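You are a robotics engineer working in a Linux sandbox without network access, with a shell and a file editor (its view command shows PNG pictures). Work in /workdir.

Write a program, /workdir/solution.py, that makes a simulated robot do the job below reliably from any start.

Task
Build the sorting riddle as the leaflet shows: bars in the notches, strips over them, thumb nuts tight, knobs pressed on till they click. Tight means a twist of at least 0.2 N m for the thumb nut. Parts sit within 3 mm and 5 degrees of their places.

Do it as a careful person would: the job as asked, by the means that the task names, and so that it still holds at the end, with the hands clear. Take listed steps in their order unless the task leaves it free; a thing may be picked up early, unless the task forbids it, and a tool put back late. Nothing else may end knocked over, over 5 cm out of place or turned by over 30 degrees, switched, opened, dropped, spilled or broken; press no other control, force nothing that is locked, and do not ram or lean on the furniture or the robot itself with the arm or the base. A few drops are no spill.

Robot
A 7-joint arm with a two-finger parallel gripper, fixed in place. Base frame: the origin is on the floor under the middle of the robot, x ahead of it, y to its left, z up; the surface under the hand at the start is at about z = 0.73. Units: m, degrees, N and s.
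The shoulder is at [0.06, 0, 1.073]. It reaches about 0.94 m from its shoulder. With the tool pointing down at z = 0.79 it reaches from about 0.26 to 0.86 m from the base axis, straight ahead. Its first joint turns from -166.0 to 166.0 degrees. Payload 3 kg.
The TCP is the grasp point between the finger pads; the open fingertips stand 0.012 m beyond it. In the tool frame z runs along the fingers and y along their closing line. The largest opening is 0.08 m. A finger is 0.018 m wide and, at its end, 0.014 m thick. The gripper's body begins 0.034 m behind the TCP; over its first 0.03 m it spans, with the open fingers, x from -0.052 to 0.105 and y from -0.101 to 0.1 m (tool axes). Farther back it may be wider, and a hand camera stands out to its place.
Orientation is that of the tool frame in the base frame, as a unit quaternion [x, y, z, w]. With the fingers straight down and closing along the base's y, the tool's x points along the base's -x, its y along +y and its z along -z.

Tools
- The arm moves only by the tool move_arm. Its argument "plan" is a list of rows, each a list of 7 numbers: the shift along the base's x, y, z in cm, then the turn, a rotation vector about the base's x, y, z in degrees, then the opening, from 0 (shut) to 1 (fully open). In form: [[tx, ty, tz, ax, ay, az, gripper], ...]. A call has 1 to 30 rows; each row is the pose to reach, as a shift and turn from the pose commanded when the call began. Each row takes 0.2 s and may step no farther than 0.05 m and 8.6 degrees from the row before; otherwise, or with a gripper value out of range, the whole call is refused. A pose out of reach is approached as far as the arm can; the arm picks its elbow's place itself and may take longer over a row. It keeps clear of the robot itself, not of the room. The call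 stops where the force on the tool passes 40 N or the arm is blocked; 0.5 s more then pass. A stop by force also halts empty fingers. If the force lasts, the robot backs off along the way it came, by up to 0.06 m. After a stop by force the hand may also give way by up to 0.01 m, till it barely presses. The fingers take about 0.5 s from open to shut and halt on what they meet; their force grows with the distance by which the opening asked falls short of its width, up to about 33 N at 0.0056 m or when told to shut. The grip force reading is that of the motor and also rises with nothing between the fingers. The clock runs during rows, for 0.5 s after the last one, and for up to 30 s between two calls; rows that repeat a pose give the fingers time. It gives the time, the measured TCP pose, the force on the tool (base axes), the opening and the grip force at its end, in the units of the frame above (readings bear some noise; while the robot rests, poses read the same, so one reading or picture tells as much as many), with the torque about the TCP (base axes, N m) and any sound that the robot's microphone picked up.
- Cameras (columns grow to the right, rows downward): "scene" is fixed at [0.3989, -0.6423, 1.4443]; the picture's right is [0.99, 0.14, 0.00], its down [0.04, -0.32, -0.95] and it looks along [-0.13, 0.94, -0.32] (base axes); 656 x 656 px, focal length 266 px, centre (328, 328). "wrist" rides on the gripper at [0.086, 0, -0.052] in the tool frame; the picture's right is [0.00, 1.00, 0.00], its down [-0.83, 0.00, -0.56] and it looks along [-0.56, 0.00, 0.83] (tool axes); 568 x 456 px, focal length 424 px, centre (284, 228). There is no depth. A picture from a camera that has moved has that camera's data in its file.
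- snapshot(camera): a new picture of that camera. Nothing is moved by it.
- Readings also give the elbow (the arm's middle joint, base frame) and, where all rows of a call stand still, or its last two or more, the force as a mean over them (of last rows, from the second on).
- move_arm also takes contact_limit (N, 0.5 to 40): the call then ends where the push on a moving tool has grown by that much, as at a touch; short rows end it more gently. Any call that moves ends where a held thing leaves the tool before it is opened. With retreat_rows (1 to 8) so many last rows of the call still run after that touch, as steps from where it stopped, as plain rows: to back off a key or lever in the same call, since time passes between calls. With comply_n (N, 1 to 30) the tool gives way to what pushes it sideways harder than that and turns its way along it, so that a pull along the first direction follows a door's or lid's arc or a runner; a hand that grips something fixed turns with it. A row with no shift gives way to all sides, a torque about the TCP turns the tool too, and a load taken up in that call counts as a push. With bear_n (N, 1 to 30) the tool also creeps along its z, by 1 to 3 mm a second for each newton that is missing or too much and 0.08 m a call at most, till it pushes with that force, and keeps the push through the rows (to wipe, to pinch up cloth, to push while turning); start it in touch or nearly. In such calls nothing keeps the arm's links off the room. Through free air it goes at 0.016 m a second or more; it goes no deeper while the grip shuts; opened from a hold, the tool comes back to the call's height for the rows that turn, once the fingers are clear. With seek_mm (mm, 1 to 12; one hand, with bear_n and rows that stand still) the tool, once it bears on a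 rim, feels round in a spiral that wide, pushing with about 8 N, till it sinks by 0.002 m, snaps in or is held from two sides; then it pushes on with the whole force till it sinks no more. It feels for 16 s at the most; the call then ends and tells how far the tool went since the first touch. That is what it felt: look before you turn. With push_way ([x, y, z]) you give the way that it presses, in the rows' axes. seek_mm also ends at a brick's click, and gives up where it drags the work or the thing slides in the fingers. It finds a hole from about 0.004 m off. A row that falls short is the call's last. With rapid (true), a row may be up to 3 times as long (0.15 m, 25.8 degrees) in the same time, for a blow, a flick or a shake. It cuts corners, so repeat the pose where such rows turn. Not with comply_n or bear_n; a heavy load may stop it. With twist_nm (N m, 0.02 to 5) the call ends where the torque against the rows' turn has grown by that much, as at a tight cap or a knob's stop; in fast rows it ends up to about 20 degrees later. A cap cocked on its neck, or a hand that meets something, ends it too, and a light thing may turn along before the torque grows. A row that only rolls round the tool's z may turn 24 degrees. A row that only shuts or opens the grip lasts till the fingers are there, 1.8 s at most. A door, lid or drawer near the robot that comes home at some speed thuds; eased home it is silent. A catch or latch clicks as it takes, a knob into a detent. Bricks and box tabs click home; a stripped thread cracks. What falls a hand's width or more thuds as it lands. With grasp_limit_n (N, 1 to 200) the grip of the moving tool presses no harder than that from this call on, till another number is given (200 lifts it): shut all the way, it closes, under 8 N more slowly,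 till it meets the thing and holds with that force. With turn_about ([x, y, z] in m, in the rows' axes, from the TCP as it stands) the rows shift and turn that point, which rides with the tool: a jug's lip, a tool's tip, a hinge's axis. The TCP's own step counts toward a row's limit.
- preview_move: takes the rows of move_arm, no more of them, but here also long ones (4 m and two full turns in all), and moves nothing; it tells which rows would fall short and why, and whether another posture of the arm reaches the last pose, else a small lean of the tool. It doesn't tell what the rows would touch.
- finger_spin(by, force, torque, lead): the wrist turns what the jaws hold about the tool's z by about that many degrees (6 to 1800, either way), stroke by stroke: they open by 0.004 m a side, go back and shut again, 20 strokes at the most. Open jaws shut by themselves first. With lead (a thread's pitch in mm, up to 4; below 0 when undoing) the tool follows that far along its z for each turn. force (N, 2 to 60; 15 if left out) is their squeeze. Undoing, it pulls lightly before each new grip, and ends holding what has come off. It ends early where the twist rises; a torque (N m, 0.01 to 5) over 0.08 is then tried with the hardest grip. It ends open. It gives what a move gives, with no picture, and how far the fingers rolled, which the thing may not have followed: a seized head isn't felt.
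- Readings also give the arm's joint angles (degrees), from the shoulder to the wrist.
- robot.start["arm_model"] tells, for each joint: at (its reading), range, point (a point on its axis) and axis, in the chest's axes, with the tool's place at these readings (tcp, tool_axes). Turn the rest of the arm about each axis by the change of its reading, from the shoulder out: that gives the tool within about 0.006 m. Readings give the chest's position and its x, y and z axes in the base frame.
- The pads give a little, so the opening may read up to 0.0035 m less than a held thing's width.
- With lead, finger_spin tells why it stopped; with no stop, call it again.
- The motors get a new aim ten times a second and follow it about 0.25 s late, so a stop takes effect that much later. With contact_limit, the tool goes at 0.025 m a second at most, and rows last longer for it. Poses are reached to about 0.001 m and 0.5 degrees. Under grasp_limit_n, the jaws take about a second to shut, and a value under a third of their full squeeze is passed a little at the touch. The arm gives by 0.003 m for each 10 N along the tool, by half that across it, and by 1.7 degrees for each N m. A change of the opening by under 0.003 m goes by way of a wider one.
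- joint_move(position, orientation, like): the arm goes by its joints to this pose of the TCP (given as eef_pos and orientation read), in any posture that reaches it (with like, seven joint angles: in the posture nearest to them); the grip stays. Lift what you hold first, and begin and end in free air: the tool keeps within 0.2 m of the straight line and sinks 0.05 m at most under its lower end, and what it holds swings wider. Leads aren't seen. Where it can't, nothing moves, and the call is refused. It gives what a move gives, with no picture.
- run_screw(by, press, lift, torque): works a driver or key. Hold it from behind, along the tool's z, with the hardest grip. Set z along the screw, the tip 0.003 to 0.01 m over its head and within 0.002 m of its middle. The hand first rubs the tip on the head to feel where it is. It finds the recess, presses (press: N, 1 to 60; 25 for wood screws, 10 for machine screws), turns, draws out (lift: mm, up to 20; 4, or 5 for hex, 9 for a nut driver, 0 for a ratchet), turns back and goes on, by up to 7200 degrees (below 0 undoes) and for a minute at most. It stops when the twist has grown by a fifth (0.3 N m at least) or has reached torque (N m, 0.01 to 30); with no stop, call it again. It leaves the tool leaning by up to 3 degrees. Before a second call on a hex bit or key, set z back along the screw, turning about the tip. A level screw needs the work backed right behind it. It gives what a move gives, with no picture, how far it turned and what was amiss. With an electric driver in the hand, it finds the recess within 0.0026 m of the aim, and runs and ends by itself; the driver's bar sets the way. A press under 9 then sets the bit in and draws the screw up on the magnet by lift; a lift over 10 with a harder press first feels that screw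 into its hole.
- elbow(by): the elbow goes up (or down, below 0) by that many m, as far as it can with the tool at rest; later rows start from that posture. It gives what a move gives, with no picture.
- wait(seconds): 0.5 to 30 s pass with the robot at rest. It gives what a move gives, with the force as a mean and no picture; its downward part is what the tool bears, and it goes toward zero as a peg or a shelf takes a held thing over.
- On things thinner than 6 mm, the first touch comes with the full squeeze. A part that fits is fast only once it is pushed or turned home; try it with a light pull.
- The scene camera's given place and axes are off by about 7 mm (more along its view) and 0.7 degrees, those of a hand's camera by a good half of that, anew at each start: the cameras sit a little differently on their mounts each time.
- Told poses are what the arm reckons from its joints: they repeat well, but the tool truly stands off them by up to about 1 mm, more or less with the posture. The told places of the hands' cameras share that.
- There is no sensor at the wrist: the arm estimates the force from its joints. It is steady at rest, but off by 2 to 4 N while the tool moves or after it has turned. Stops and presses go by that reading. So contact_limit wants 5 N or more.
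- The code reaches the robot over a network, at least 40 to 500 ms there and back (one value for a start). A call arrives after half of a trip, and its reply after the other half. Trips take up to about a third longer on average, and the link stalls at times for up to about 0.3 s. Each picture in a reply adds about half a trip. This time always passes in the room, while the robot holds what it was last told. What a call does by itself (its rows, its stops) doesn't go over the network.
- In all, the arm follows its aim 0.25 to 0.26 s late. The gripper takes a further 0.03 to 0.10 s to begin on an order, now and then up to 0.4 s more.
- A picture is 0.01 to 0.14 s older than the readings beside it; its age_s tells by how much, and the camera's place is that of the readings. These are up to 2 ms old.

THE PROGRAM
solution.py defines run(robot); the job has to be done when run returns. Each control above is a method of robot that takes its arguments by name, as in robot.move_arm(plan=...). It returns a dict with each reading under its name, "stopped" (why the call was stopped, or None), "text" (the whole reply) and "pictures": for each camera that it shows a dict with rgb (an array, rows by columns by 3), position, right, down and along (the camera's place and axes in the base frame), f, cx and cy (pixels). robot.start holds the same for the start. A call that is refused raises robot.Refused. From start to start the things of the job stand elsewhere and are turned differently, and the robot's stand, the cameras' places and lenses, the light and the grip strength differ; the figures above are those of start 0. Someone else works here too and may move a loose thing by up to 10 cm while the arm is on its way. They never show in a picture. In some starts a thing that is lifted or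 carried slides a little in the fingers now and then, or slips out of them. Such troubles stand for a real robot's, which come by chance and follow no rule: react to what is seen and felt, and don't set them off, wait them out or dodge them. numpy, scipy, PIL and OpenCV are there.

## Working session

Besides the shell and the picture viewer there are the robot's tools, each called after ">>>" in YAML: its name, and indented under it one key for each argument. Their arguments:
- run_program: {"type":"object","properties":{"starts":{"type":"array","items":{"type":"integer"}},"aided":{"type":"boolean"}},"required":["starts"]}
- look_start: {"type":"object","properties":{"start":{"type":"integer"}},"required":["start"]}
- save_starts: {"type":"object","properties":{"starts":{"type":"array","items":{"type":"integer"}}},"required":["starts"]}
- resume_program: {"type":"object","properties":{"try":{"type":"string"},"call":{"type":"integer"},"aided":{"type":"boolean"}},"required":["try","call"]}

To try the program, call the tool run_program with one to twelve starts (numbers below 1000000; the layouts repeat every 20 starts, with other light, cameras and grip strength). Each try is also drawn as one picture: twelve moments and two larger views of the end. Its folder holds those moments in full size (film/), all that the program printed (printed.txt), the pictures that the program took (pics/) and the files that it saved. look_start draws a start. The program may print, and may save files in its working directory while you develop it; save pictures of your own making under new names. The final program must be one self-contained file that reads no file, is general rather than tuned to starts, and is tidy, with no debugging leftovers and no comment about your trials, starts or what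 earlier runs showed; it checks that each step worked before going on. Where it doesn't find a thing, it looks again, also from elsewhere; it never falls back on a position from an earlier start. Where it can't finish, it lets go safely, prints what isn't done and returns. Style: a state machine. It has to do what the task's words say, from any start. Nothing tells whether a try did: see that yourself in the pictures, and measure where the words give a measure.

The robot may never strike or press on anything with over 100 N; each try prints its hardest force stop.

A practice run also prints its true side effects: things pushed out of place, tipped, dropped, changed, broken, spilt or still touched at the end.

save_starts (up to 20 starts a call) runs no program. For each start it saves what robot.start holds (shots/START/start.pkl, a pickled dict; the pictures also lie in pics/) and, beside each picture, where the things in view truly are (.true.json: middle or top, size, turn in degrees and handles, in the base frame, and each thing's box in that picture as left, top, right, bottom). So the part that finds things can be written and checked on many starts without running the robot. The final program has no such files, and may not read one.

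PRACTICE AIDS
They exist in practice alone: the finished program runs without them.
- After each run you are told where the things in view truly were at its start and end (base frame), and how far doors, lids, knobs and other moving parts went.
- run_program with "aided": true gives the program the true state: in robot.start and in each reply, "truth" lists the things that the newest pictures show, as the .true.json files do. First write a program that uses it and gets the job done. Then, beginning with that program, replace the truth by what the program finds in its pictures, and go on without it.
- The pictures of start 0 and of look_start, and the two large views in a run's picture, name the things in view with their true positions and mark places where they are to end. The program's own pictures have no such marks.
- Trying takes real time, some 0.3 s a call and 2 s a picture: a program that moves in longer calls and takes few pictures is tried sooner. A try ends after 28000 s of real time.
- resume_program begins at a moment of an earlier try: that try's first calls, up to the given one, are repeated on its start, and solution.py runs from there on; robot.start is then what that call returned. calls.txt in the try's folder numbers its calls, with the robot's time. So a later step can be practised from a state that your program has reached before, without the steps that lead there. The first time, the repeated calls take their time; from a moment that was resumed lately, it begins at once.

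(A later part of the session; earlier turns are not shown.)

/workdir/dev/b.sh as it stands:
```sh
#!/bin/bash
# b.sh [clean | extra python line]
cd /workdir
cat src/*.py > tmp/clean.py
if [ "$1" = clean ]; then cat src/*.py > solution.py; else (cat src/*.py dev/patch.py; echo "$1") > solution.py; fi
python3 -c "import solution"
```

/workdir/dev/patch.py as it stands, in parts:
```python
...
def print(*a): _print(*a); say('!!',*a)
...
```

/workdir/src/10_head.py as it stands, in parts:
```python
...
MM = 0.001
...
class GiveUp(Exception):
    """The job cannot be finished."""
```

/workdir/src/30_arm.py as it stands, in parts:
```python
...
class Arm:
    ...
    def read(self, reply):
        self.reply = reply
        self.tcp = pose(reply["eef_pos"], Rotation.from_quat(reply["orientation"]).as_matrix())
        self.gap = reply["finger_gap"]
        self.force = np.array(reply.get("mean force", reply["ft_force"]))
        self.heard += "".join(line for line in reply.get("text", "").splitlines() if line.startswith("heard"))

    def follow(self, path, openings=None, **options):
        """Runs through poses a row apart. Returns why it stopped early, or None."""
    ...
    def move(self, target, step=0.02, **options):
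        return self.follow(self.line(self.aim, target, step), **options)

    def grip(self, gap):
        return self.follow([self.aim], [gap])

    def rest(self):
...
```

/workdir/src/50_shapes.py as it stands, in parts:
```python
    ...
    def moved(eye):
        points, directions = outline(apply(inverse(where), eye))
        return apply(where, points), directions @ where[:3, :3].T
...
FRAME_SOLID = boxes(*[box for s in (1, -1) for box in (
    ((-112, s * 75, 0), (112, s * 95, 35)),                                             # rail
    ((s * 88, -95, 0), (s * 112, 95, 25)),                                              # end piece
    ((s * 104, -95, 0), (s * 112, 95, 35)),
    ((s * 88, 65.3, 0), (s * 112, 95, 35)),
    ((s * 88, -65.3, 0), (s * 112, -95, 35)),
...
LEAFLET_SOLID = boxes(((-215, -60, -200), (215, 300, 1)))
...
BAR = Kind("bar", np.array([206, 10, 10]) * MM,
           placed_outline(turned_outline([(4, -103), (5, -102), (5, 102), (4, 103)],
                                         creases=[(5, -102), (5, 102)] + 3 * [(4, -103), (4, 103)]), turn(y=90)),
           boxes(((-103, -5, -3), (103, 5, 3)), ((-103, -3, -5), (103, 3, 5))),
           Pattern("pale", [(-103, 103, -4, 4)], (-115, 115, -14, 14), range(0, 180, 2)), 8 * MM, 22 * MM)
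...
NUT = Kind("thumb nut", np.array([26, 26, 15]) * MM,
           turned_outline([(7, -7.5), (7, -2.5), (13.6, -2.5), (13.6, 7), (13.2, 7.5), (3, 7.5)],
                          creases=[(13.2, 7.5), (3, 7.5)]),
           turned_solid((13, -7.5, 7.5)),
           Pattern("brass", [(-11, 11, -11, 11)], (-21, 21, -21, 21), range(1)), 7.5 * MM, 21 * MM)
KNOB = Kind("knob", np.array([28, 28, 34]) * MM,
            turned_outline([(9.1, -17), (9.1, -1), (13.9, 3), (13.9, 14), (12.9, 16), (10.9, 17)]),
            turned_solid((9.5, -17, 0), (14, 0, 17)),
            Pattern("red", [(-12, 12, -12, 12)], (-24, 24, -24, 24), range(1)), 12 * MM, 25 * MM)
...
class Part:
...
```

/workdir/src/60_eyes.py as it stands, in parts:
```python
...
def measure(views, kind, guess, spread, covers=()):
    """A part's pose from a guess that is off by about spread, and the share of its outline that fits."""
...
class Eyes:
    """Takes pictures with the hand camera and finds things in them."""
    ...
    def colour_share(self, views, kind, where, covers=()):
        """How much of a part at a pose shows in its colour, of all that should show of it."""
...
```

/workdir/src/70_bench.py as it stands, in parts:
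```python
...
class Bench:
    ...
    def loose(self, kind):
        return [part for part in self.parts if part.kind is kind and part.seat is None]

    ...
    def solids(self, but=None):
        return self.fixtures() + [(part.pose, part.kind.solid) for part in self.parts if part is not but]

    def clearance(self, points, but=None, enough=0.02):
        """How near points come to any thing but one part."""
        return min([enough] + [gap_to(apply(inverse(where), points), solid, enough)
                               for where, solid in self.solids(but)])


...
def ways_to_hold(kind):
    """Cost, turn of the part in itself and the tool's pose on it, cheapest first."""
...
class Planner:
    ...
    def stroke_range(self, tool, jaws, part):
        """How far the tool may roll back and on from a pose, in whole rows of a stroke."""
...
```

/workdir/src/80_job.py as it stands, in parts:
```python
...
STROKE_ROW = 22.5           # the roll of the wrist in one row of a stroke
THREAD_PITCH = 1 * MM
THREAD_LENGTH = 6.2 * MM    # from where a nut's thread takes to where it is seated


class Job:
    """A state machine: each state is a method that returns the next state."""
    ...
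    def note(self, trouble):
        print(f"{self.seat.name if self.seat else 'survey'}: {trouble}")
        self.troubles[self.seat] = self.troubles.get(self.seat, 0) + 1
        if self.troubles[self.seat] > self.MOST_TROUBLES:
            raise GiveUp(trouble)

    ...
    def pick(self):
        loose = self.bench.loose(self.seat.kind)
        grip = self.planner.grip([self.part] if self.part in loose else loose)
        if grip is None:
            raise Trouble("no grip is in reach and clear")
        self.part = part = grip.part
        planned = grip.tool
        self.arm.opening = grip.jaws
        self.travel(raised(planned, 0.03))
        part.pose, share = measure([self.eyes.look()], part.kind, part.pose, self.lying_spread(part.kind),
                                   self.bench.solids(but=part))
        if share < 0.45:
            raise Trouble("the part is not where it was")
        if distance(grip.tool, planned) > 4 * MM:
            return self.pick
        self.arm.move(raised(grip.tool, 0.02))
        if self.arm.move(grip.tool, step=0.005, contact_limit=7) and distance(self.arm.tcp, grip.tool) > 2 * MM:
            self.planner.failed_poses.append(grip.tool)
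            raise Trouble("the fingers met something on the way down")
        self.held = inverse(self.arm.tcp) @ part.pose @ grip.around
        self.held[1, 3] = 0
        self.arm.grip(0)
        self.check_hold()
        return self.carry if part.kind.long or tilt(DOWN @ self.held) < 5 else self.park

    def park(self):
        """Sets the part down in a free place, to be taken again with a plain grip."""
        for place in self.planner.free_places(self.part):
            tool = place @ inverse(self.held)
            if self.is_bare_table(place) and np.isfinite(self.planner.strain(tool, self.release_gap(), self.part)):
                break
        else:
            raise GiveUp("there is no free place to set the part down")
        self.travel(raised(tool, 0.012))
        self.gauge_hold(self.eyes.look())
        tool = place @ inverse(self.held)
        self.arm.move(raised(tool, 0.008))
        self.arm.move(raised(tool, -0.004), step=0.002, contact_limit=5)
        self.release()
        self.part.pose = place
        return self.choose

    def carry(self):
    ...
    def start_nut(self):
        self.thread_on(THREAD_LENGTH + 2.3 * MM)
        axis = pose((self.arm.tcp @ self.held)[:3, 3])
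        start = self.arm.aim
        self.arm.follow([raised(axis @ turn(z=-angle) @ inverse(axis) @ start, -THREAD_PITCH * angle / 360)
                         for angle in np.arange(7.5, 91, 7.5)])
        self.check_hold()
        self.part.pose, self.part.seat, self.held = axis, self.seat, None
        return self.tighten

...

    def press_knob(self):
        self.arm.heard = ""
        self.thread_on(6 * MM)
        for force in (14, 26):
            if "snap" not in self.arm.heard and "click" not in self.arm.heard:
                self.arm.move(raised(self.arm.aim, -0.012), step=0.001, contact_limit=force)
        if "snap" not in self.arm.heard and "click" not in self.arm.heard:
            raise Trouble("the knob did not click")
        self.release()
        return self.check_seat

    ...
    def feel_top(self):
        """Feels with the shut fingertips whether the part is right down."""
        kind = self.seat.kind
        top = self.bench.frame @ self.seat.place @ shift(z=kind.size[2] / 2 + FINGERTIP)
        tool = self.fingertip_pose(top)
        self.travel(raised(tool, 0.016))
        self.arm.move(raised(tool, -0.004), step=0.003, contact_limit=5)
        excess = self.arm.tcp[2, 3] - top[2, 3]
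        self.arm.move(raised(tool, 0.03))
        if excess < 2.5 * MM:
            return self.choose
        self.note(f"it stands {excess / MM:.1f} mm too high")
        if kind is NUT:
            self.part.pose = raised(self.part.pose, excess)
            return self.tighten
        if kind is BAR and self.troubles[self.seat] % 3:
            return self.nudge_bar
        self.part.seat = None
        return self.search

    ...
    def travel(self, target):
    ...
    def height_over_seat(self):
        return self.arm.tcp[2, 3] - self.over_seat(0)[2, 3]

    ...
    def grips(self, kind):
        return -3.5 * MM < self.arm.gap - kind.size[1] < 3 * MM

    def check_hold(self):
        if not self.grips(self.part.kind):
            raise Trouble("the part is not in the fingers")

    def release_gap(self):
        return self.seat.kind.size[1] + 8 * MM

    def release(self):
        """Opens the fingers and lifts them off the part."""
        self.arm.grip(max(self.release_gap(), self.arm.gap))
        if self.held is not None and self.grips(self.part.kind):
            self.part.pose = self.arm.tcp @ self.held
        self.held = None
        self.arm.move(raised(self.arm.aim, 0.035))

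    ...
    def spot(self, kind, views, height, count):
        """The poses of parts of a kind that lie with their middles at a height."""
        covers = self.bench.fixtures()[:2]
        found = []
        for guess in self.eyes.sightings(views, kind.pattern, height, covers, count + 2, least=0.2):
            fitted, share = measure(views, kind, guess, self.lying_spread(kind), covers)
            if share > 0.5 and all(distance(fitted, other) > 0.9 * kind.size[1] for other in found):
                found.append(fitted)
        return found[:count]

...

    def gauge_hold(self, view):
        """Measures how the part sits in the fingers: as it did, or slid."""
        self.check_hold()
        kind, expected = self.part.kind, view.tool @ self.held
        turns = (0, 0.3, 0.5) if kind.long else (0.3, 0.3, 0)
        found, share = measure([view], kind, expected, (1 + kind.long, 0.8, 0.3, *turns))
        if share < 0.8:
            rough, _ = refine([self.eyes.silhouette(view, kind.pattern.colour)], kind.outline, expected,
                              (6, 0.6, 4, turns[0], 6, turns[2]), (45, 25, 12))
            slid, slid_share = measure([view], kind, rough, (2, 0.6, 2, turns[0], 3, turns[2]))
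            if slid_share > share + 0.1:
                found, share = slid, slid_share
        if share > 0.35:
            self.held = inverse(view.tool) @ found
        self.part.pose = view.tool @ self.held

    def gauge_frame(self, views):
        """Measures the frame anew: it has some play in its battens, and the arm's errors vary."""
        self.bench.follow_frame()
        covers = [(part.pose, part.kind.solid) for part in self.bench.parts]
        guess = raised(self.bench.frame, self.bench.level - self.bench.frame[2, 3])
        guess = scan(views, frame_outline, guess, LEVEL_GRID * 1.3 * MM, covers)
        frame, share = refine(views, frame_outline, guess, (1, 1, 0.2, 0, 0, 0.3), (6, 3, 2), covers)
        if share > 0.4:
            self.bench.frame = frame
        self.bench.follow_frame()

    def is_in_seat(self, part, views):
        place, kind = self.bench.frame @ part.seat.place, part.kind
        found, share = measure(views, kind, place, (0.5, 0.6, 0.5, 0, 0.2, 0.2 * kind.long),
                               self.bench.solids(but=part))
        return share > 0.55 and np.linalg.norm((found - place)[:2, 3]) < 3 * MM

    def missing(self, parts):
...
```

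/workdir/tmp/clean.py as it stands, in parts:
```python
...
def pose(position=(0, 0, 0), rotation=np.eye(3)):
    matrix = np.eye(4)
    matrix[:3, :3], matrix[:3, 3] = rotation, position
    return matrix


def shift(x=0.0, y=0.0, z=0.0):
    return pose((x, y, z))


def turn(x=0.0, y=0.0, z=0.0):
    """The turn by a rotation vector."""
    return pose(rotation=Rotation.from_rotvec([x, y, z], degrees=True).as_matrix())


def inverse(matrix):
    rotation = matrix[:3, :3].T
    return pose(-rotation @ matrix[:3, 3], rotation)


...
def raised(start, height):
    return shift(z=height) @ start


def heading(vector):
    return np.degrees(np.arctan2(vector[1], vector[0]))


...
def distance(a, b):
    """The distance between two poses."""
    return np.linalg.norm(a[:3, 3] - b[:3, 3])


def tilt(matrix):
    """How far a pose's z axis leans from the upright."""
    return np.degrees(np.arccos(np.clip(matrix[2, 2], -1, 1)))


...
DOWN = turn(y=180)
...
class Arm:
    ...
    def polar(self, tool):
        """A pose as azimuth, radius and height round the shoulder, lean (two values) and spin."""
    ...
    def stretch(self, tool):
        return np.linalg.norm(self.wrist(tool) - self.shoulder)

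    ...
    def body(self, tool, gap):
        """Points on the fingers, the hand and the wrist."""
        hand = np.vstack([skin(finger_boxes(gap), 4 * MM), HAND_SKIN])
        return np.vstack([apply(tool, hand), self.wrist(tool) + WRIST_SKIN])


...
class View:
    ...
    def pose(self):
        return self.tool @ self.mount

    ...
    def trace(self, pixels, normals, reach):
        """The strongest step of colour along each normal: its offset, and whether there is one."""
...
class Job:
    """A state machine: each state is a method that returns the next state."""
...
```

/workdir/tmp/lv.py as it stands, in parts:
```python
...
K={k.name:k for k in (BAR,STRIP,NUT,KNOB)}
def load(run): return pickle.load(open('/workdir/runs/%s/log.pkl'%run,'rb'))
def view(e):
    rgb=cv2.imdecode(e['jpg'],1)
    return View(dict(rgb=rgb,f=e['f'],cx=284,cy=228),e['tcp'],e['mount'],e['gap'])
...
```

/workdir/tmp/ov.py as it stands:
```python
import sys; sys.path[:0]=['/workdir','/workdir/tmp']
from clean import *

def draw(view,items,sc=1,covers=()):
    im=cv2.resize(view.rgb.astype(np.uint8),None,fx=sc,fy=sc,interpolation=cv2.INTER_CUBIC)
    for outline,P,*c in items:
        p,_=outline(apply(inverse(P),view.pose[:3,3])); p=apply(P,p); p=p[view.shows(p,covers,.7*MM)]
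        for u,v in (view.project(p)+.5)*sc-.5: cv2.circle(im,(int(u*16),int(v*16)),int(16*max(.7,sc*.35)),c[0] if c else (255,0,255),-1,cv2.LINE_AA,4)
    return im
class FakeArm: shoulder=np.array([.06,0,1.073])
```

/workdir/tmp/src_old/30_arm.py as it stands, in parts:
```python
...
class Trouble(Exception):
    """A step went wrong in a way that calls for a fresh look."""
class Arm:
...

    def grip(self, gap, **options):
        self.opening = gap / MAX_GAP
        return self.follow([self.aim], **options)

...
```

```bash
cd /workdir && cat > tmp/ed.py <<'E'
def sub(path, old, new, count=1):
    path='/workdir/'+path
    s=open(path).read()
    assert s.count(old)>=1, (path, old)
    assert count!=1 or s.count(old)==1, (path, old, s.count(old))
    open(path,'w').write(s.replace(old,new))
def between(path, start, end, new):
    path='/workdir/'+path
    s=open(path).read()
    assert s.count(start)==1,(start,s.count(start))
    a=s.index(start); b=s.index(end,a+len(start))
    open(path,'w').write(s[:a]+new+s[b:])
E
cd tmp && python3 - <<'E'
from ed import *
J='src/80_job.py'
sub('src/30_arm.py','''    def grip(self, gap):
        return self.follow([self.aim], [gap])
''','''    def grip(self, gap, **options):
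        return self.follow([self.aim], [gap], **options)
''')
sub(J,'''THREAD_LENGTH = 6.2 * MM    # from where a nut's thread takes to where it is seated
''','''THREAD_LENGTH = 6.2 * MM    # from where a nut's thread takes to where it is seated
TIGHTENING_GRIP = 27        # N; the pads then slip at about twice the twist that counts as tight
FULL_GRIP = 200
''')
sub(J,'''        self.arm.grip(0)
        self.check_hold()
        return self.carry if part.kind.long or tilt(DOWN @ self.held) < 5 else self.park
''','''        self.arm.grip(0, grasp_limit_n=FULL_GRIP)
        self.check_hold()
        return self.carry if self.is_fit_for_seat() else self.park
''')
sub(J,'''    def check_hold(self):
''','''    def is_fit_for_seat(self):
        """Whether the part is held well enough to be fitted, not merely to be moved."""
        kind = self.part.kind
        if kind.long:
            return self.held[0, 3] + kind.size[0] / 2 > (15 if kind is BAR else 35) * MM
        return tilt(DOWN @ self.held) < 5

    def check_hold(self):
''')
between(J,'''        self.part.pose, self.part.seat, self.held = axis, self.seat, None
''','''    def press_knob''','''        self.part.rise = min(self.height_over_seat(), THREAD_LENGTH)
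        self.part.pose, self.part.seat, self.held = axis, self.seat, None
        return self.tighten

    def tighten(self):
        """Runs the nut down stroke by stroke, till the pads slip on it."""
        nut, jaws = self.part, self.release_gap()
        seated = (self.bench.frame @ nut.seat.place)[2, 3]
        to_go = 360 * nut.rise / THREAD_PITCH
        middle = shift(*nut.pose[:2, 3], seated + NUT.depth) @ turn(z=heading(self.arm.aim[:, 0]) + 180) @ DOWN
        back, on = self.planner.stroke_range(raised(middle, THREAD_LENGTH), jaws, nut)
        rows = np.arange(-back, min(on, 10 - back) + 1) * STROKE_ROW
        if len(rows) < 5:
            raise GiveUp("there is no room to turn the nut")

        def at(angle, left):
            return raised(middle, 0.5 * MM + THREAD_PITCH * max(left, 0) / 360) @ turn(z=angle)

        def stroke(begin, angles):
            """Opens, rolls back to the first of the angles, shuts and turns through the others."""
            returns = np.linspace(begin, angles[0], int(np.ceil(abs(begin - angles[0]) / STROKE_ROW - 0.01)) + 1)
            path = ([at(angle, to_go) for angle in (*returns, angles[0])]
                    + [at(angle, to_go - angle + angles[0]) for angle in angles])
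            stopped = self.arm.follow(path, [jaws] * (len(returns) + 1) + [0] * len(angles),
                                      grasp_limit_n=TIGHTENING_GRIP)
            if stopped or not self.grips(NUT):
                raise Trouble(f"the nut could not be turned ({stopped or 'the fingers missed it'})")

        def slips(angles):
            """Pads that slip ride up on the nut's corners; a nut that still turns cannot part them."""
            gaps = [self.arm.gap]
            for angle in angles:
                self.arm.follow([at(angle, 0)])
                gaps.append(self.arm.gap)
            return (gaps - np.minimum.accumulate(gaps)).max() > 0.9 * MM

        self.arm.grip(jaws)
        self.arm.move(at(0, to_go), step=0.01)
        angle = 0
        while not nut.tight:
            if to_go < -1500:
                raise Trouble("the nut does not come tight")
            stroke(angle, rows)
            angle, to_go = rows[-1], to_go - (rows[-1] - rows[0])
            nut.rise = THREAD_PITCH * max(to_go, 0) / 360
            if to_go < 0:
                stroke(angle, [angle - 3 * STROKE_ROW])
                nut.tight = slips(np.linspace(angle - 3 * STROKE_ROW, angle, 8)[1:])
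        self.release()
        return self.check_seat

''')
sub(J,'''        if excess < 2.5 * MM:
            return self.choose
        self.note(f"it stands {excess / MM:.1f} mm too high")
        if kind is NUT:
            self.part.pose = raised(self.part.pose, excess)
            return self.tighten
''','''        if excess < 2.5 * MM and (kind is not NUT or self.part.tight):
            return self.choose
        if kind is NUT and excess < THREAD_LENGTH + 2.5 * MM:
            if self.part.tight:
                self.note("it is stuck too high on its stud")
            self.part.rise, self.part.tight = max(excess - 0.7 * MM, 0), False
            return self.tighten
        self.note(f"it stands {excess / MM:.1f} mm too high")
''')
sub(J,'''        self.travel(raised(tool, 0.016))
        self.arm.move(raised(tool, -0.004), step=0.003, contact_limit=5)''','''        self.travel(raised(tool, 0.016 + self.part.rise))
        self.arm.move(raised(tool, -0.004), step=0.003, contact_limit=5)''')
sub(J,'''        self.release()
        return self.search

    def search''','''        self.release()
        return self.check_seat if self.part is not None and self.part.seat else self.search

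    def search''')
sub(J,'''            if share > 0.5 and all(distance(fitted, other) > 0.9 * kind.size[1] for other in found):
''','''            if (share > 0.5 and self.eyes.colour_share(views, kind, fitted, covers) > 0.5
                    and all(distance(fitted, other) > 0.9 * kind.size[1] for other in found)):
''')
between(J,'''    def gauge_hold''','''    def gauge_frame''','''    def gauge_hold(self, view):
        """Measures how the part sits in the fingers: as it did, or slid and tipped between the pads."""
        self.check_hold()
        kind = self.part.kind
        roll, yaw = (0, 0.5) if kind.long else (0.3, 0)
        found, share = measure([view], kind, view.tool @ self.held, (1 + kind.long, 0.8, 0.3, roll, 0.3, yaw))
        if share < (0.92 if kind.long else 0.8):
            tips = [shift(z=kind.depth + drop) @ turn(y=pitch) @ shift(z=-kind.depth)
                    for pitch in range(-12, 13, 3) for drop in (0, 4 * MM)]
            slid = max((measure([view], kind, view.tool @ tip @ self.held, (2, 0.8, 1, roll, 1.5, yaw))
                        for tip in tips), key=lambda result: result[1])
            if slid[1] > share + 0.06:
                found, share = slid
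        if share > 0.35:
            self.held = inverse(view.tool) @ found
        self.part.pose = view.tool @ self.held

''')
sub(J,'''        place, kind = self.bench.frame @ part.seat.place, part.kind
        found, share = measure(views, kind, place, (0.5, 0.6, 0.5, 0, 0.2, 0.2 * kind.long),
                               self.bench.solids(but=part))
        return share > 0.55 and np.linalg.norm((found - place)[:2, 3]) < 3 * MM
''','''        found, share = measure(views, part.kind, part.pose, (0.5, 0.6, 0.5, 0, 0.2, 0.2 * part.kind.long),
                               self.bench.solids(but=part))
        return share > 0.55 and np.linalg.norm((found - part.pose)[:2, 3]) < 3 * MM
''')
E
cd /workdir && dev/b.sh "Job.MOST_TROUBLES=3" && cat > tmp/c5.py <<'E'
from lv import *
import glob
np.set_printoptions(precision=2,suppress=True)
res={k:[] for k in K}
for run in sorted(glob.glob('/workdir/runs/02[12]_*')):
    run=run.split('/')[-1]; L=load(run)
    n=[i for i,e in enumerate(L) if e['state']=='pick'][0]; e=L[n]
    eyes=Eyes(FakeArm()); eyes.table_colour=e['table']; views=[view(x) for x in L[:n]]
    for v in views: v.mount=e['mount']
    cov=[(e['frame'],FRAME_SOLID),(e['leaflet'],LEAFLET_SOLID)]
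    for k,P,_,_ in e['parts']: res[k].append(eyes.colour_share(views,K[k],P,cov))
for k in res: print(k,np.sort(res[k])[:8],np.median(res[k]))
E
cd tmp && python3 c5.py
```

```text
bar [0.72 0.78 0.8  0.8  0.81 0.84 0.84 0.87] 0.9199632
clamp strip [0.99 0.99 0.99 0.99 0.99 0.99 0.99 0.99] 0.9949566
thumb nut [0.73 0.78 0.81 0.85 0.89 0.9  0.93 0.93] 0.97210884
knob [0.85 0.99 1.   1.   1.   1.   1.   1.  ] 1.0
```

>>> run_program:
  starts: [7,8,9,10,11,12]

```text
start 7: the program ran to its end; ended at 717 s after 411 calls; force stops 0; side effects: none; picture: runs/023_start7/film.png
truly, at the start (base frame, m): aluminium bar middle [0.241, 0.576, 0.753], turned 0.0 degrees; aluminium bar middle [0.275, 0.583, 0.753], turned 0.0 degrees; aluminium bar middle [0.308, 0.589, 0.753], turned 0.0 degrees; aluminium bar middle [0.341, 0.596, 0.753], turned 0.0 degrees; aluminium bar middle [0.374, 0.603, 0.753], turned 0.0 degrees; aluminium bar middle [0.408, 0.61, 0.753], turned 0.0 degrees; aluminium bar middle [0.441, 0.617, 0.753], turned 0.0 degrees; clamp strip middle [0.66, 0.26, 0.735], turned 43.0 degrees; clamp strip middle [0.749, 0.256, 0.735], turned 43.0 degrees; thumb nut middle [0.442, 0.259, 0.737], turned -100.0 degrees; thumb nut middle [0.925, 0.15, 0.737], turned 68.0 degrees; thumb nut middle [0.549, 0.051, 0.737], turned 21.0 degrees; thumb nut middle [0.774, 0.192, 0.737], turned 48.0 degrees; red knob middle [0.875, 0.25, 0.747], turned -150.0 degrees; red knob middle [0.664, 0.111, 0.747], turned 80.0 degrees; riddle frame middle [0.557, 0.388, 0.757], turned -45.0 degrees
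truly, at the end (base frame, m): aluminium bar middle [0.514, 0.345, 0.76], turned -94.0 degrees; aluminium bar middle [0.529, 0.359, 0.761], turned 44.0 degrees; aluminium bar middle [0.543, 0.373, 0.76], turned -96.0 degrees; aluminium bar middle [0.586, 0.415, 0.76], turned -136.0 degrees; aluminium bar middle [0.558, 0.387, 0.76], turned -96.0 degrees; aluminium bar middle [0.572, 0.401, 0.76], turned -135.0 degrees; aluminium bar middle [0.6, 0.429, 0.761], turned 44.0 degrees; clamp strip middle [0.627, 0.316, 0.771], turned -136.0 degrees; clamp strip middle [0.488, 0.459, 0.771], turned -136.0 degrees; thumb nut middle [0.925, 0.15, 0.737], turned 68.0 degrees; thumb nut middle [0.427, 0.4, 0.783], turned 40.0 degrees; red knob middle [0.875, 0.25, 0.747], turned -150.0 degrees; red knob middle [0.664, 0.111, 0.747], turned 80.0 degrees
clamp strip 2: the fingers met something on the way down
thumb nut 4: no grip is in reach and clear
thumb nut 4: there is no clear path
thumb nut 4: there is no clear path
thumb nut 4: there is no clear path
Gave up: there is no clear path. Not done: thumb nut 4, knob 1, knob 2.
real 789 s

start 8: the program ran to its end; ended at 626 s after 361 calls; force stops 0; side effects: none; picture: runs/023_start8/film.png
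truly, at the start (base frame, m): aluminium bar middle [0.334, 0.422, 0.753], turned 0.0 degrees; aluminium bar middle [0.357, 0.447, 0.753], turned 0.0 degrees; aluminium bar middle [0.381, 0.471, 0.753], turned 0.0 degrees; aluminium bar middle [0.404, 0.496, 0.753], turned 0.0 degrees; aluminium bar middle [0.428, 0.52, 0.753], turned 0.0 degrees; aluminium bar middle [0.451, 0.545, 0.753], turned 0.0 degrees; aluminium bar middle [0.475, 0.57, 0.753], turned 0.0 degrees; clamp strip middle [0.576, 0.014, 0.735], turned 162.0 degrees; clamp strip middle [0.834, -0.026, 0.735], turned -148.0 degrees; thumb nut middle [0.606, 0.153, 0.737], turned 45.0 degrees; thumb nut middle [0.724, 0.218, 0.737], turned -107.0 degrees; thumb nut middle [0.85, 0.269, 0.737], turned -130.0 degrees; thumb nut middle [0.788, 0.115, 0.737], turned -172.0 degrees; red knob middle [0.83, 0.353, 0.747], turned 162.0 degrees; red knob middle [0.814, 0.241, 0.747], turned -49.0 degrees; bar rest middle [0.404, 0.496, 0.741], turned -44.0 degrees
truly, at the end (base frame, m): aluminium bar middle [0.599, 0.361, 0.76], turned -94.0 degrees; aluminium bar middle [0.585, 0.346, 0.761], turned 44.0 degrees; aluminium bar middle [0.671, 0.429, 0.76], turned -98.0 degrees; aluminium bar middle [0.628, 0.388, 0.761], turned 44.0 degrees; aluminium bar middle [0.614, 0.374, 0.76], turned -136.0 degrees; aluminium bar middle [0.657, 0.416, 0.761], turned -136.0 degrees; aluminium bar middle [0.642, 0.402, 0.761], turned -136.0 degrees; clamp strip middle [0.558, 0.459, 0.771], turned -136.0 degrees; clamp strip middle [0.698, 0.316, 0.771], turned -136.0 degrees; thumb nut middle [0.758, 0.375, 0.783], turned 33.0 degrees; thumb nut middle [0.497, 0.4, 0.783], turned -117.0 degrees; thumb nut middle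 [0.85, 0.269, 0.737], turned -130.0 degrees; thumb nut middle [0.619, 0.519, 0.783], turned 168.0 degrees; red knob middle [0.83, 0.353, 0.747], turned 162.0 degrees; red knob middle [0.814, 0.241, 0.747], turned -49.0 degrees; riddle frame middle [0.628, 0.388, 0.757], turned -46.0 degrees
thumb nut 4: no grip is in reach and clear
thumb nut 4: there is no clear path
thumb nut 4: there is no clear path
thumb nut 4: there is no clear path
Gave up: there is no clear path. Not done: thumb nut 4, knob 1, knob 2.
real 656 s

start 9: the program ran to its end; ended at 967 s after 519 calls; force stops 0; side effects: none; picture: runs/023_start9/film.png
truly, at the start (base frame, m): aluminium bar middle [0.234, 0.566, 0.753], turned 0.0 degrees; aluminium bar middle [0.243, 0.599, 0.753], turned 0.0 degrees; aluminium bar middle [0.252, 0.632, 0.753], turned 0.0 degrees; aluminium bar middle [0.262, 0.664, 0.753], turned 0.0 degrees; aluminium bar middle [0.271, 0.697, 0.753], turned 0.0 degrees; aluminium bar middle [0.28, 0.73, 0.753], turned 0.0 degrees; aluminium bar middle [0.29, 0.763, 0.753], turned 0.0 degrees; clamp strip middle [0.557, 0.315, 0.735], turned -131.0 degrees; clamp strip middle [0.752, 0.061, 0.735], turned -143.0 degrees; thumb nut middle [0.436, 0.188, 0.737], turned 166.0 degrees; thumb nut middle [0.708, 0.346, 0.737], turned -62.0 degrees; thumb nut middle [0.683, 0.435, 0.737], turned 136.0 degrees; thumb nut middle [0.656, 0.473, 0.737], turned -119.0 degrees; red knob middle [0.704, 0.177, 0.747], turned -82.0 degrees; red knob middle [0.735, 0.274, 0.747], turned 93.0 degrees; riddle frame middle [0.486, 0.458, 0.757], turned -45.0 degrees
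truly, at the end (base frame, m): aluminium bar middle [0.53, 0.5, 0.76], turned 140.0 degrees; aluminium bar middle [0.515, 0.486, 0.76], turned -135.0 degrees; aluminium bar middle [0.487, 0.458, 0.76], turned 138.0 degrees; aluminium bar middle [0.458, 0.43, 0.761], turned 45.0 degrees; aluminium bar middle [0.444, 0.416, 0.76], turned 140.0 degrees; aluminium bar middle [0.501, 0.472, 0.76], turned -135.0 degrees; aluminium bar middle [0.473, 0.444, 0.761], turned -135.0 degrees; clamp strip middle [0.557, 0.386, 0.771], turned -136.0 degrees; clamp strip middle [0.417, 0.53, 0.771], turned 44.0 degrees; thumb nut middle [0.356, 0.47, 0.783], turned 160.0 degrees; thumb nut middle [0.617, 0.446, 0.783], turned -80.0 degrees; thumb nut middle [0.477, 0.589, 0.783], turned -112.0 degrees; thumb nut middle [0.496, 0.327, 0.783], turned -16.0 degrees; red knob middle [0.426, 0.399, 0.783], turned -53.0 degrees; red knob middle [0.547, 0.518, 0.783], turned 122.0 degrees; riddle frame middle [0.486, 0.458, 0.757], turned -46.0 degrees
thumb nut 4: no grip is in reach and clear
The riddle is built.
real 1000 s

start 10: the program ran to its end; ended at 1010 s after 456 calls; force stops 0; side effects: none; picture: runs/023_start10/film.png
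truly, at the start (base frame, m): aluminium bar middle [0.076, 0.66, 0.753], turned 0.0 degrees; aluminium bar middle [0.104, 0.68, 0.753], turned 0.0 degrees; aluminium bar middle [0.132, 0.699, 0.753], turned 0.0 degrees; aluminium bar middle [0.16, 0.718, 0.753], turned 0.0 degrees; aluminium bar middle [0.188, 0.738, 0.753], turned 0.0 degrees; aluminium bar middle [0.216, 0.757, 0.753], turned 0.0 degrees; aluminium bar middle [0.244, 0.777, 0.753], turned 0.0 degrees; clamp strip middle [0.468, 0.362, 0.735], turned 53.0 degrees; clamp strip middle [0.556, 0.124, 0.735], turned 28.0 degrees; thumb nut middle [0.724, 0.462, 0.737], turned -130.0 degrees; thumb nut middle [0.351, 0.279, 0.737], turned -117.0 degrees; thumb nut middle [0.742, 0.375, 0.737], turned 158.0 degrees; thumb nut middle [0.242, 0.476, 0.737], turned 55.0 degrees; red knob middle [0.521, 0.616, 0.747], turned -114.0 degrees; red knob middle [0.567, 0.494, 0.747], turned 43.0 degrees
truly, at the end (base frame, m): aluminium bar middle [0.381, 0.564, 0.761], turned -135.0 degrees; aluminium bar middle [0.366, 0.55, 0.76], turned -136.0 degrees; aluminium bar middle [0.338, 0.522, 0.76], turned 141.0 degrees; aluminium bar middle [0.352, 0.536, 0.761], turned 44.0 degrees; aluminium bar middle [0.394, 0.578, 0.761], turned -135.0 degrees; aluminium bar middle [0.409, 0.593, 0.76], turned -57.0 degrees; aluminium bar middle [0.423, 0.607, 0.761], turned -135.0 degrees; clamp strip middle [0.451, 0.493, 0.771], turned -136.0 degrees; clamp strip middle [0.311, 0.636, 0.771], turned 45.0 degrees; thumb nut middle [0.389, 0.433, 0.783], turned 5.0 degrees; thumb nut middle [0.25, 0.576, 0.783], turned -122.0 degrees; thumb nut middle [0.511, 0.552, 0.783], turned 126.0 degrees; thumb nut middle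 [0.371, 0.695, 0.783], turned -36.0 degrees; red knob middle [0.441, 0.624, 0.783], turned -160.0 degrees; red knob middle [0.32, 0.505, 0.783], turned 57.0 degrees; riddle frame middle [0.38, 0.564, 0.757], turned -46.0 degrees
The riddle is built.
real 992 s

start 11: the program ran to its end; ended at 1003 s after 465 calls; force stops 0; side effects: none; picture: runs/023_start11/film.png
truly, at the start (base frame, m): aluminium bar middle [0.204, 0.618, 0.753], turned 0.0 degrees; aluminium bar middle [0.221, 0.648, 0.753], turned 0.0 degrees; aluminium bar middle [0.238, 0.677, 0.753], turned 0.0 degrees; aluminium bar middle [0.255, 0.706, 0.753], turned 0.0 degrees; aluminium bar middle [0.272, 0.736, 0.753], turned 0.0 degrees; aluminium bar middle [0.289, 0.765, 0.753], turned 0.0 degrees; aluminium bar middle [0.306, 0.795, 0.753], turned 0.0 degrees; clamp strip middle [0.676, 0.273, 0.735], turned -125.0 degrees; clamp strip middle [0.379, 0.224, 0.735], turned -31.0 degrees; thumb nut middle [0.841, 0.411, 0.737], turned 154.0 degrees; thumb nut middle [0.658, 0.366, 0.737], turned -122.0 degrees; thumb nut middle [0.685, 0.447, 0.737], turned -78.0 degrees; thumb nut middle [0.694, 0.136, 0.737], turned 103.0 degrees; red knob middle [0.535, 0.131, 0.747], turned 130.0 degrees; red knob middle [0.363, 0.352, 0.747], turned -91.0 degrees; bar rest middle [0.255, 0.706, 0.741], turned -30.0 degrees
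truly, at the end (base frame, m): aluminium bar middle [0.451, 0.493, 0.76], turned 128.0 degrees; aluminium bar middle [0.436, 0.48, 0.76], turned -29.0 degrees; aluminium bar middle [0.479, 0.522, 0.76], turned 111.0 degrees; aluminium bar middle [0.465, 0.508, 0.76], turned -135.0 degrees; aluminium bar middle [0.493, 0.536, 0.76], turned -135.0 degrees; aluminium bar middle [0.422, 0.465, 0.76], turned 127.0 degrees; aluminium bar middle [0.408, 0.452, 0.76], turned -135.0 degrees; clamp strip middle [0.521, 0.423, 0.771], turned 44.0 degrees; clamp strip middle [0.381, 0.566, 0.771], turned 44.0 degrees; thumb nut middle [0.46, 0.363, 0.783], turned -78.0 degrees; thumb nut middle [0.582, 0.482, 0.783], turned -138.0 degrees; thumb nut middle [0.442, 0.625, 0.783], turned -69.0 degrees; thumb nut middle [0.32, 0.506, 0.783], turned 111.0 degrees; red knob middle [0.39, 0.434, 0.783], turned 174.0 degrees; red knob middle [0.512, 0.553, 0.783], turned -136.0 degrees; riddle frame middle [0.451, 0.494, 0.757], turned -46.0 degrees
The riddle is built.
real 1083 s

start 12: the program ran to its end; ended at 934 s after 460 calls; force stops 1, the hardest at 40 N; side effects: none; picture: runs/023_start12/film.png
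truly, at the start (base frame, m): aluminium bar middle [0.191, 0.578, 0.753], turned 45.0 degrees; aluminium bar middle [0.219, 0.597, 0.753], turned 45.0 degrees; aluminium bar middle [0.248, 0.616, 0.753], turned 45.0 degrees; aluminium bar middle [0.276, 0.635, 0.753], turned 45.0 degrees; aluminium bar middle [0.304, 0.654, 0.753], turned 45.0 degrees; aluminium bar middle [0.333, 0.672, 0.753], turned 45.0 degrees; aluminium bar middle [0.361, 0.691, 0.753], turned 45.0 degrees; clamp strip middle [0.607, 0.342, 0.735], turned 45.0 degrees; clamp strip middle [0.428, 0.256, 0.735], turned 150.0 degrees; thumb nut middle [0.727, 0.233, 0.737], turned -130.0 degrees; thumb nut middle [0.78, 0.312, 0.737], turned 127.0 degrees; thumb nut middle [0.664, 0.142, 0.737], turned 129.0 degrees; thumb nut middle [0.786, 0.224, 0.737], turned -140.0 degrees; red knob middle [0.738, 0.359, 0.747], turned 79.0 degrees; red knob middle [0.594, 0.143, 0.747], turned -119.0 degrees; bar rest middle [0.276, 0.635, 0.741], turned -56.0 degrees
truly, at the end (base frame, m): aluminium bar middle [0.444, 0.416, 0.76], turned 138.0 degrees; aluminium bar middle [0.458, 0.43, 0.761], turned -135.0 degrees; aluminium bar middle [0.501, 0.472, 0.761], turned -135.0 degrees; aluminium bar middle [0.515, 0.486, 0.761], turned -136.0 degrees; aluminium bar middle [0.486, 0.458, 0.761], turned -135.0 degrees; aluminium bar middle [0.472, 0.444, 0.761], turned -135.0 degrees; aluminium bar middle [0.529, 0.501, 0.761], turned -136.0 degrees; clamp strip middle [0.556, 0.387, 0.771], turned 44.0 degrees; clamp strip middle [0.417, 0.53, 0.771], turned 44.0 degrees; thumb nut middle [0.617, 0.446, 0.783], turned -142.0 degrees; thumb nut middle [0.496, 0.327, 0.783], turned 110.0 degrees;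 thumb nut middle [0.356, 0.47, 0.783], turned 142.0 degrees; thumb nut middle [0.477, 0.589, 0.783], turned -126.0 degrees; red knob middle [0.547, 0.518, 0.783], turned 94.0 degrees; red knob middle [0.426, 0.399, 0.783], turned -90.0 degrees; riddle frame middle [0.486, 0.458, 0.757], turned -46.0 degrees
knob 2: the part is not where it was
The riddle is built.
real 1036 s
```

```bash
cd /workdir && cat > tmp/tr.py <<'E'
import sys,re,glob
# compact summary of traces: only what is unusual
for d in sorted(glob.glob('/workdir/runs/'+sys.argv[1]+'*')):
    L=open(d+'/trace.txt').read().split('\n'); print('==',d.split('/')[-1]); state=''; low=[]; tw=[]
    for l in L:
        w=l.split()
        if len(w)<2: continue
        if not l[6]==' ' and w[1]!='!!': state=' '.join(w[1:-1]); 
        if w[1] in('park','nudge_bar','search'): print(l[:110])
        elif w[1]=='!!': print(l[:170])
        elif w[1]=='lowered': low.append(state.split()[1][0]+w[3])
        elif w[1]=='stop' and ('limit' in l or 'blocked' in l or 'left' in l or ('heard' in l and 'press_knob' not in state)): print(l[:200],'<',state)
        elif w[1]=='twist':
            t=[float(x.split(':')[1]) for x in w[3:]]; tw.append('%s:%.2f'%(w[2],max(t)-t[-1]))
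        elif w[1]=='held' : g=l.split('gap')[1].split()[1]
        elif w[1]=='fit' and state.split()[0] in('pick','check_seat','inspect') and float(w[-1])<.7: print(l[:110],'<',state)
    print('   grip',g,'low',*low,'\n   twist',*tw)
E
python3 tmp/tr.py 023; grep -A12 "pick clamp strip 2" runs/023_start7/trace.txt | head -40 | cut -c1-150
```

```text
== 023_start10
  790 park thumb nut 4 t761
 1009 !! The riddle is built.
   grip 27.0 low b10.6 b9.3 b9.8 b9.4 b8.8 b10.5 b10.3 c-0.5 c-0.2 t5.8 t6.4 t6.1 t5.9 k0.7 k-0.7 
   twist 22:0.33 22:0.44 22:0.55 22:0.53
== 023_start11
  784 park thumb nut 4 t862
 1002 !! The riddle is built.
   grip 37.7 low b10.0 b9.9 b9.7 b9.8 b9.3 b9.4 b10.5 c0.1 c0.0 t5.8 t9.3 t6.4 t6.5 k0.2 k-0.1 
   twist 30:0.26 22:0.45 22:0.20 22:0.52
== 023_start12
  331    stop r 1: the force on the tool passed its limit at 40 N (the readings are from after the stop) [] [436.7 549.9 777.3] F [ 0.6 -1.8  3.5] gap 0.0322 < lay_strip clamp strip 1
  876    fit knob v55 n1 [-4.   1.6  0. ] [0. 0. 0.] 0.00 < pick knob 2
  876 !! knob 2: the part is not where it was
  879 search knob 2 t1004
  934 !! The riddle is built.
   grip 32.4 low b9.4 b8.6 b8.7 b9.3 b9.1 b9.4 b9.8 c-0.3 c16.2 t6.5 t9.4 t6.6 t6.2 k-0.3 k-0.1 
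   twist 22:0.63 22:0.20 22:0.29 22:0.32
== 023_start7
  293 !! clamp strip 2: the fingers met something on the way down
  295 search clamp strip 2 t224
  314 park clamp strip 2 t236
  662 !! thumb nut 4: no grip is in reach and clear
  665 search thumb nut 4 t750
  695 !! thumb nut 4: there is no clear path
  706 search thumb nut 4 t778
  706 !! thumb nut 4: there is no clear path
  712 search thumb nut 4 t785
  712 !! thumb nut 4: there is no clear path
  717 !! Gave up: there is no clear path. Not done: thumb nut 4, knob 1, knob 2.
   grip 25.7 low b10.6 b9.7 b9.0 b9.1 b10.7 b9.3 b10.8 c-0.2 c-0.7 t5.9 t8.1 t8.2 
   twist 22:0.38 22:0.40 22:0.40
== 023_start8
  618 !! thumb nut 4: no grip is in reach and clear
  621 search thumb nut 4 t653
  621 !! thumb nut 4: there is no clear path
  623 search thumb nut 4 t654
  623 !! thumb nut 4: there is no clear path
  624 search thumb nut 4 t655
  624 !! thumb nut 4: there is no clear path
  626 !! Gave up: there is no clear path. Not done: thumb nut 4, knob 1, knob 2.
   grip 27.9 low b10.3 b9.0 b9.3 b9.4 b9.3 b9.1 b10.8 c-0.6 c0.0 t5.9 t9.0 t6.4 
   twist 22:0.49 22:0.46 22:0.48
== 023_start9
  330 park clamp strip 2 t241
  710 !! thumb nut 4: no grip is in reach and clear
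  714 search thumb nut 4 t766
  770 park thumb nut 4 t796
  966 !! The riddle is built.
   grip 24.2 low b9.8 b9.3 b8.9 b9.7 b9.1 b9.0 b10.1 c-0.3 c-0.3 t5.8 t5.8 t5.9 t6.1 k0.9 k0.9 
   twist 22:0.34 30:0.31 30:0.43 22:0.36
  282 pick clamp strip 2 t216
  291    fit clamp strip v36 n1 [-0.1 -0.2 -0.3] [ 0.  -0.2 -0. ] 0.99
  293    stop r 5: touch [] [595.2 199.6 748.6] F [ 0.8  1.4 -0.4] gap 0.036
  293 !! clamp strip 2: the fingers met something on the way down
  293 recover clamp strip 2 t222
  295 search clamp strip 2 t224
  304    fit clamp strip v38 n2 [-1.4 -0.4 -0.2] [-0.   0.1  0.8] 0.83
  304    fit clamp strip v38 n2 [-15.6  -1.4  -0.1] [-0.  -0.  -1.2] 0.46
  304    fit clamp strip v38 n2 [19.   0.5 -0. ] [-0.   0.1 -1.2] 0.53
  304    fit clamp strip v38 n2 [-10.1  -1.8   0.3] [-0.  -0.1  0.6] 0.16
  304    fit clamp strip v38 n2 [ 2.8  0.4 -0. ] [ 0.  -0.  -0.9] 0.00
  304    fit clamp strip v38 n2 [-2.2  4.4 -0.1] [-0.  -0.   0.2] 0.16
  304 pick clamp strip 2 t229
  310    fit clamp strip v39 n1 [-0.3  0.1 -0.5] [ 0.  -0.1  0. ] 0.93
  314    held [-88.4   0.    9.8] [-0.   0.2 -0.2] gap 0.0234 25.8 polar [20.5  0.1 -0.2 22.5] stretch 0.497
  314 park clamp strip 2 t236
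  322    fit clamp strip v40 n1 [ 2.6 -0.3 -0.2] [-0.  -0.6 -0.1] 1.00
  325    stop r 7: touch [] [705.   67.4 744.7] F [0.3 1.2 2.4] gap 0.0231
  326 pick clamp strip 2 t249
  329    fit clamp strip v41 n1 [-1.   0.2 -0.8] [ 0.  -0.2 -0.1] 1.00
  332    held [-29.8   0.    8.9] [ 0.1 -0.  -0.4] gap 0.0231 25.5 polar [ 7.8  0.  -0.2 19.9] stretch 0.627
  332 carry clamp strip 2 t252
  340 line_up clamp strip 2 t257
  341    fit clamp strip v42 n1 [ 0.2  0.2 -0. ] [-0.   0.   0.4] 0.96
  341    frame [-0.1 -1.   0.2] 0.29
  344 lay_strip clamp strip 2 t260
  348    stop r 13: touch [] [650.2 338.7 778.4] F [ 1.1 -0.8  0.2] gap 0.0231
  348    lowered to -0.7 F [ 1.1 -0.8  0.2]
  349 check_seat clamp strip 2 t266
  350    frame [-0.5  0.7 -0.1] 0.46
  350    fit clamp strip v43 n1 [-2.4 -0.9 -0.3] [ 0.  -0.  -0.5] 0.92
```

```bash
cd /workdir && grep -B8 -A14 "limit at 40" runs/023_start12/trace.txt | cut -c1-190; cat > tmp/js.py <<'E'
from lv import *
np.set_printoptions(precision=1,suppress=True)
class R:
    class Refused(Exception): pass
def job_at(run,i):
    L=load(run); e=L[i]
    r=R(); r.start=pickle.load(open('/workdir/shots/%d/start.pkl'%(int(run.split('start')[1])%20),'rb'))
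    j=Job(r); b=j.bench; b.frame=e['frame']; b.leaflet=e['leaflet']; b.rest=e['rest']; b.level=.73
    seats={s.name:s for s in j.seats}
    b.parts=[Part(K[k],P,seats.get(s)) for k,P,s,_ in e['parts']]
    j.eyes.mount=e['mount']; j.eyes.table_colour=e['table']; j.arm.aim=j.arm.tcp=e['tcp']; j.arm.gap=e['gap']; j.arm.opening=e['gap']
    n=[i for i,e in enumerate(L) if e['state']=='pick'][0]
    j.table_views=[view(x) for x in L[:n]]
    for v in j.table_views: v.mount=L[n]['mount']
    return j,L
E
cat > tmp/c6.py <<'E'
from js import *
for run in ('023_start7','023_start8','023_start9'):
    L=load(run); i=[k for k,e in enumerate(L) if e['seat']=='thumb nut 3'][-1]
    j,L=job_at(run,i); b=j.bench
    for p in b.loose(NUT):
        print(run,p.pose[:3,3]*1000,'r',np.linalg.norm(p.pose[:2,3]-j.arm.shoulder[:2]).round(3), j.planner.grip([p]) is not None)
    p=max(b.loose(NUT),key=lambda p:np.linalg.norm(p.pose[:2,3]-j.arm.shoulder[:2]))
    for k in b.loose(KNOB):
        b.parts.remove(k); g=j.planner.grip([p]); b.parts.append(k)
        print('  without knob',k.pose[:3,3]*1000, g and (j.arm.polar(g.tool)[3:],round(j.arm.stretch(g.tool),3)))
    rows=[]
    for cost,around,hold in ways_to_hold(NUT):
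        t=p.pose@around@hold
        if j.arm.stretch(t)<.73: body=j.arm.body(t,.033); rows.append((round(j.arm.stretch(t),3),j.arm.polar(t)[3:],round(b.clearance(body,p)*1000,1),round((body[:,2].min()-.73)*1000,1)))
    for r in sorted(rows,key=lambda r:r[0])[:12]: print('     ',*r)
E
cd tmp && python3 c6.py
```

```text
  322    fit clamp strip v34 n1 [-0.3 -0.2  3.5] [ 0.  -3.5 -0.2] 0.81
  322    fit clamp strip v34 n1 [-2.2  0.4  1. ] [ 0.  -2.7  1. ] 0.57
  322    fit clamp strip v34 n1 [-1.4  1.1  0.9] [-0.  -1.8  1.1] 0.52
  322    fit clamp strip v34 n1 [-4.5 -0.7  0.9] [ 0.  -1.8 -0.3] 0.35
  322    fit clamp strip v34 n1 [-2.5  1.3  1.1] [ 0.  -2.7  1.5] 0.50
  322    frame [0.  0.2 0.2] -0.1
  327 lay_strip clamp strip 1 t235
  330    lowered to -0.3 F [ 0.3 -1.4  3.1]
  331    stop r 1: the force on the tool passed its limit at 40 N (the readings are from after the stop) [] [436.7 549.9 777.3] F [ 0.6 -1.8  3.5] gap 0.0322
  333 check_seat clamp strip 1 t241
  334    frame [ 0.7  0.2 -0.2] -0.27
  334    fit clamp strip v35 n1 [-2.   0.4 -0.4] [ 0.  -0.   0.1] 0.96
  334 feel_top clamp strip 1 t242
  339    stop r 7: touch [] [417.  530.8 788.1] F [0.  0.6 0.5] gap 0.0
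  340 pick clamp strip 2 t246
  344    fit clamp strip v36 n1 [ 0.1  0.1 -0.4] [-0. -0. -0.] 1.00
  349    held [-28.7   0.    8.6] [-0.1 -0.1  0.1] gap 0.023 33.0 polar [ 32.6  -0.2  -0.1 192. ] stretch 0.598
  349 carry clamp strip 2 t250
  351 line_up clamp strip 2 t252
  352    fit clamp strip v37 n1 [-0.   0.1 -0.1] [-0.  -0.2  0. ] 0.91
  352    fit clamp strip v37 n1 [-0.8  0.1  0.8] [-0.   4.7 -0.2] 0.54
  352    fit clamp strip v37 n1 [ 1.6 -0.1 -0.1] [-0.   1.8 -1.6] 0.49
  352    fit clamp strip v37 n1 [-1.7 -0.1 -0. ] [-0.   4.4 -0.2] 0.69
023_start7 [925.4 149.5 737.5] r 0.878 False
  without knob [663.7 110.7 746.8] None
  without knob [875.5 250.2 747. ] (array([ -7.7, -44.3, 170.2]), np.float64(0.709))
      0.71 [ -7.7 -44.3 170.2] 0.0 -1.3
      0.71 [  4.1 -44.8 185.2] 0.0 -1.3
      0.712 [ -6.8 -39.4 170.2] 0.0 -1.1
      0.712 [  3.6 -39.8 185.2] 0.0 -1.1
      0.712 [ 15.6 -42.2 200.3] 15.5 -1.3
      0.713 [-18.9 -40.8 155.1] 0.0 -1.3
      0.715 [ 13.9 -37.5 200.3] 15.0 -1.1
      0.717 [  3.1 -33.9 185.2] 0.0 -0.8
      0.717 [-16.8 -36.3 155.1] 0.0 -1.1
      0.718 [ -5.8 -33.5 170.2] 0.0 -0.8
      0.72 [ 26.  -36.7 215.3] 20.0 -1.3
      0.721 [ 11.8 -31.9 200.3] 13.7 -0.8
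023_start8 [850.6 268.3 737.6] r 0.835 False
  without knob [830.6 352.8 747.1] None
  without knob [814.8 240.9 747.4] (array([ -1.3, -20. , 176.3]), np.float64(0.699))
      0.669 [ -3.  -45.  176.2] 0.0 -1.2
      0.669 [  8.8 -44.2 191.3] 0.0 -1.2
      0.67 [-14.5 -42.6 161.2] 0.0 -1.2
      0.671 [ -2.6 -40.  176.2] 0.0 -1.0
      0.671 [  7.8 -39.3 191.3] 0.0 -1.0
      0.673 [-12.9 -37.9 161.2] 0.0 -1.0
      0.673 [ 20.  -40.4 206.4] 0.0 -1.2
      0.676 [ -2.2 -34.  176.3] 0.0 -0.7
      0.676 [ 17.8 -35.9 206.4] 0.0 -1.0
      0.677 [  6.7 -33.4 191.3] 0.0 -0.7
      0.678 [-25.1 -37.4 146.1] 0.0 -1.2
      0.679 [-11.  -32.2 161.2] 0.0 -0.7
023_start9 [656.5 473.  737.3] r 0.761 False
  without knob [704.2 176.7 746.5] None
  without knob [734.4 273.2 746.6] None
      0.602 [ -5.9 -39.7 171.6] 0.0 -1.3
      0.602 [  4.6 -39.9 186.6] 0.0 -1.3
      0.602 [ -6.7 -44.6 171.6] 0.0 -1.5
      0.602 [  5.1 -44.8 186.7] 0.0 -1.5
      0.603 [-18.  -41.4 156.5] 0.0 -1.5
      0.603 [ 16.6 -41.9 201.7] 0.0 -1.5
      0.605 [ 14.7 -37.3 201.7] 0.0 -1.4
      0.606 [  3.9 -33.9 186.6] 0.0 -1.0
      0.606 [-16.  -36.8 156.5] 0.0 -1.3
      0.607 [ -5.1 -33.8 171.6] 0.0 -1.0
      0.61 [ 12.5 -31.7 201.7] 0.0 -1.1
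      0.611 [-13.6 -31.3 156.5] 0.0 -1.0
```

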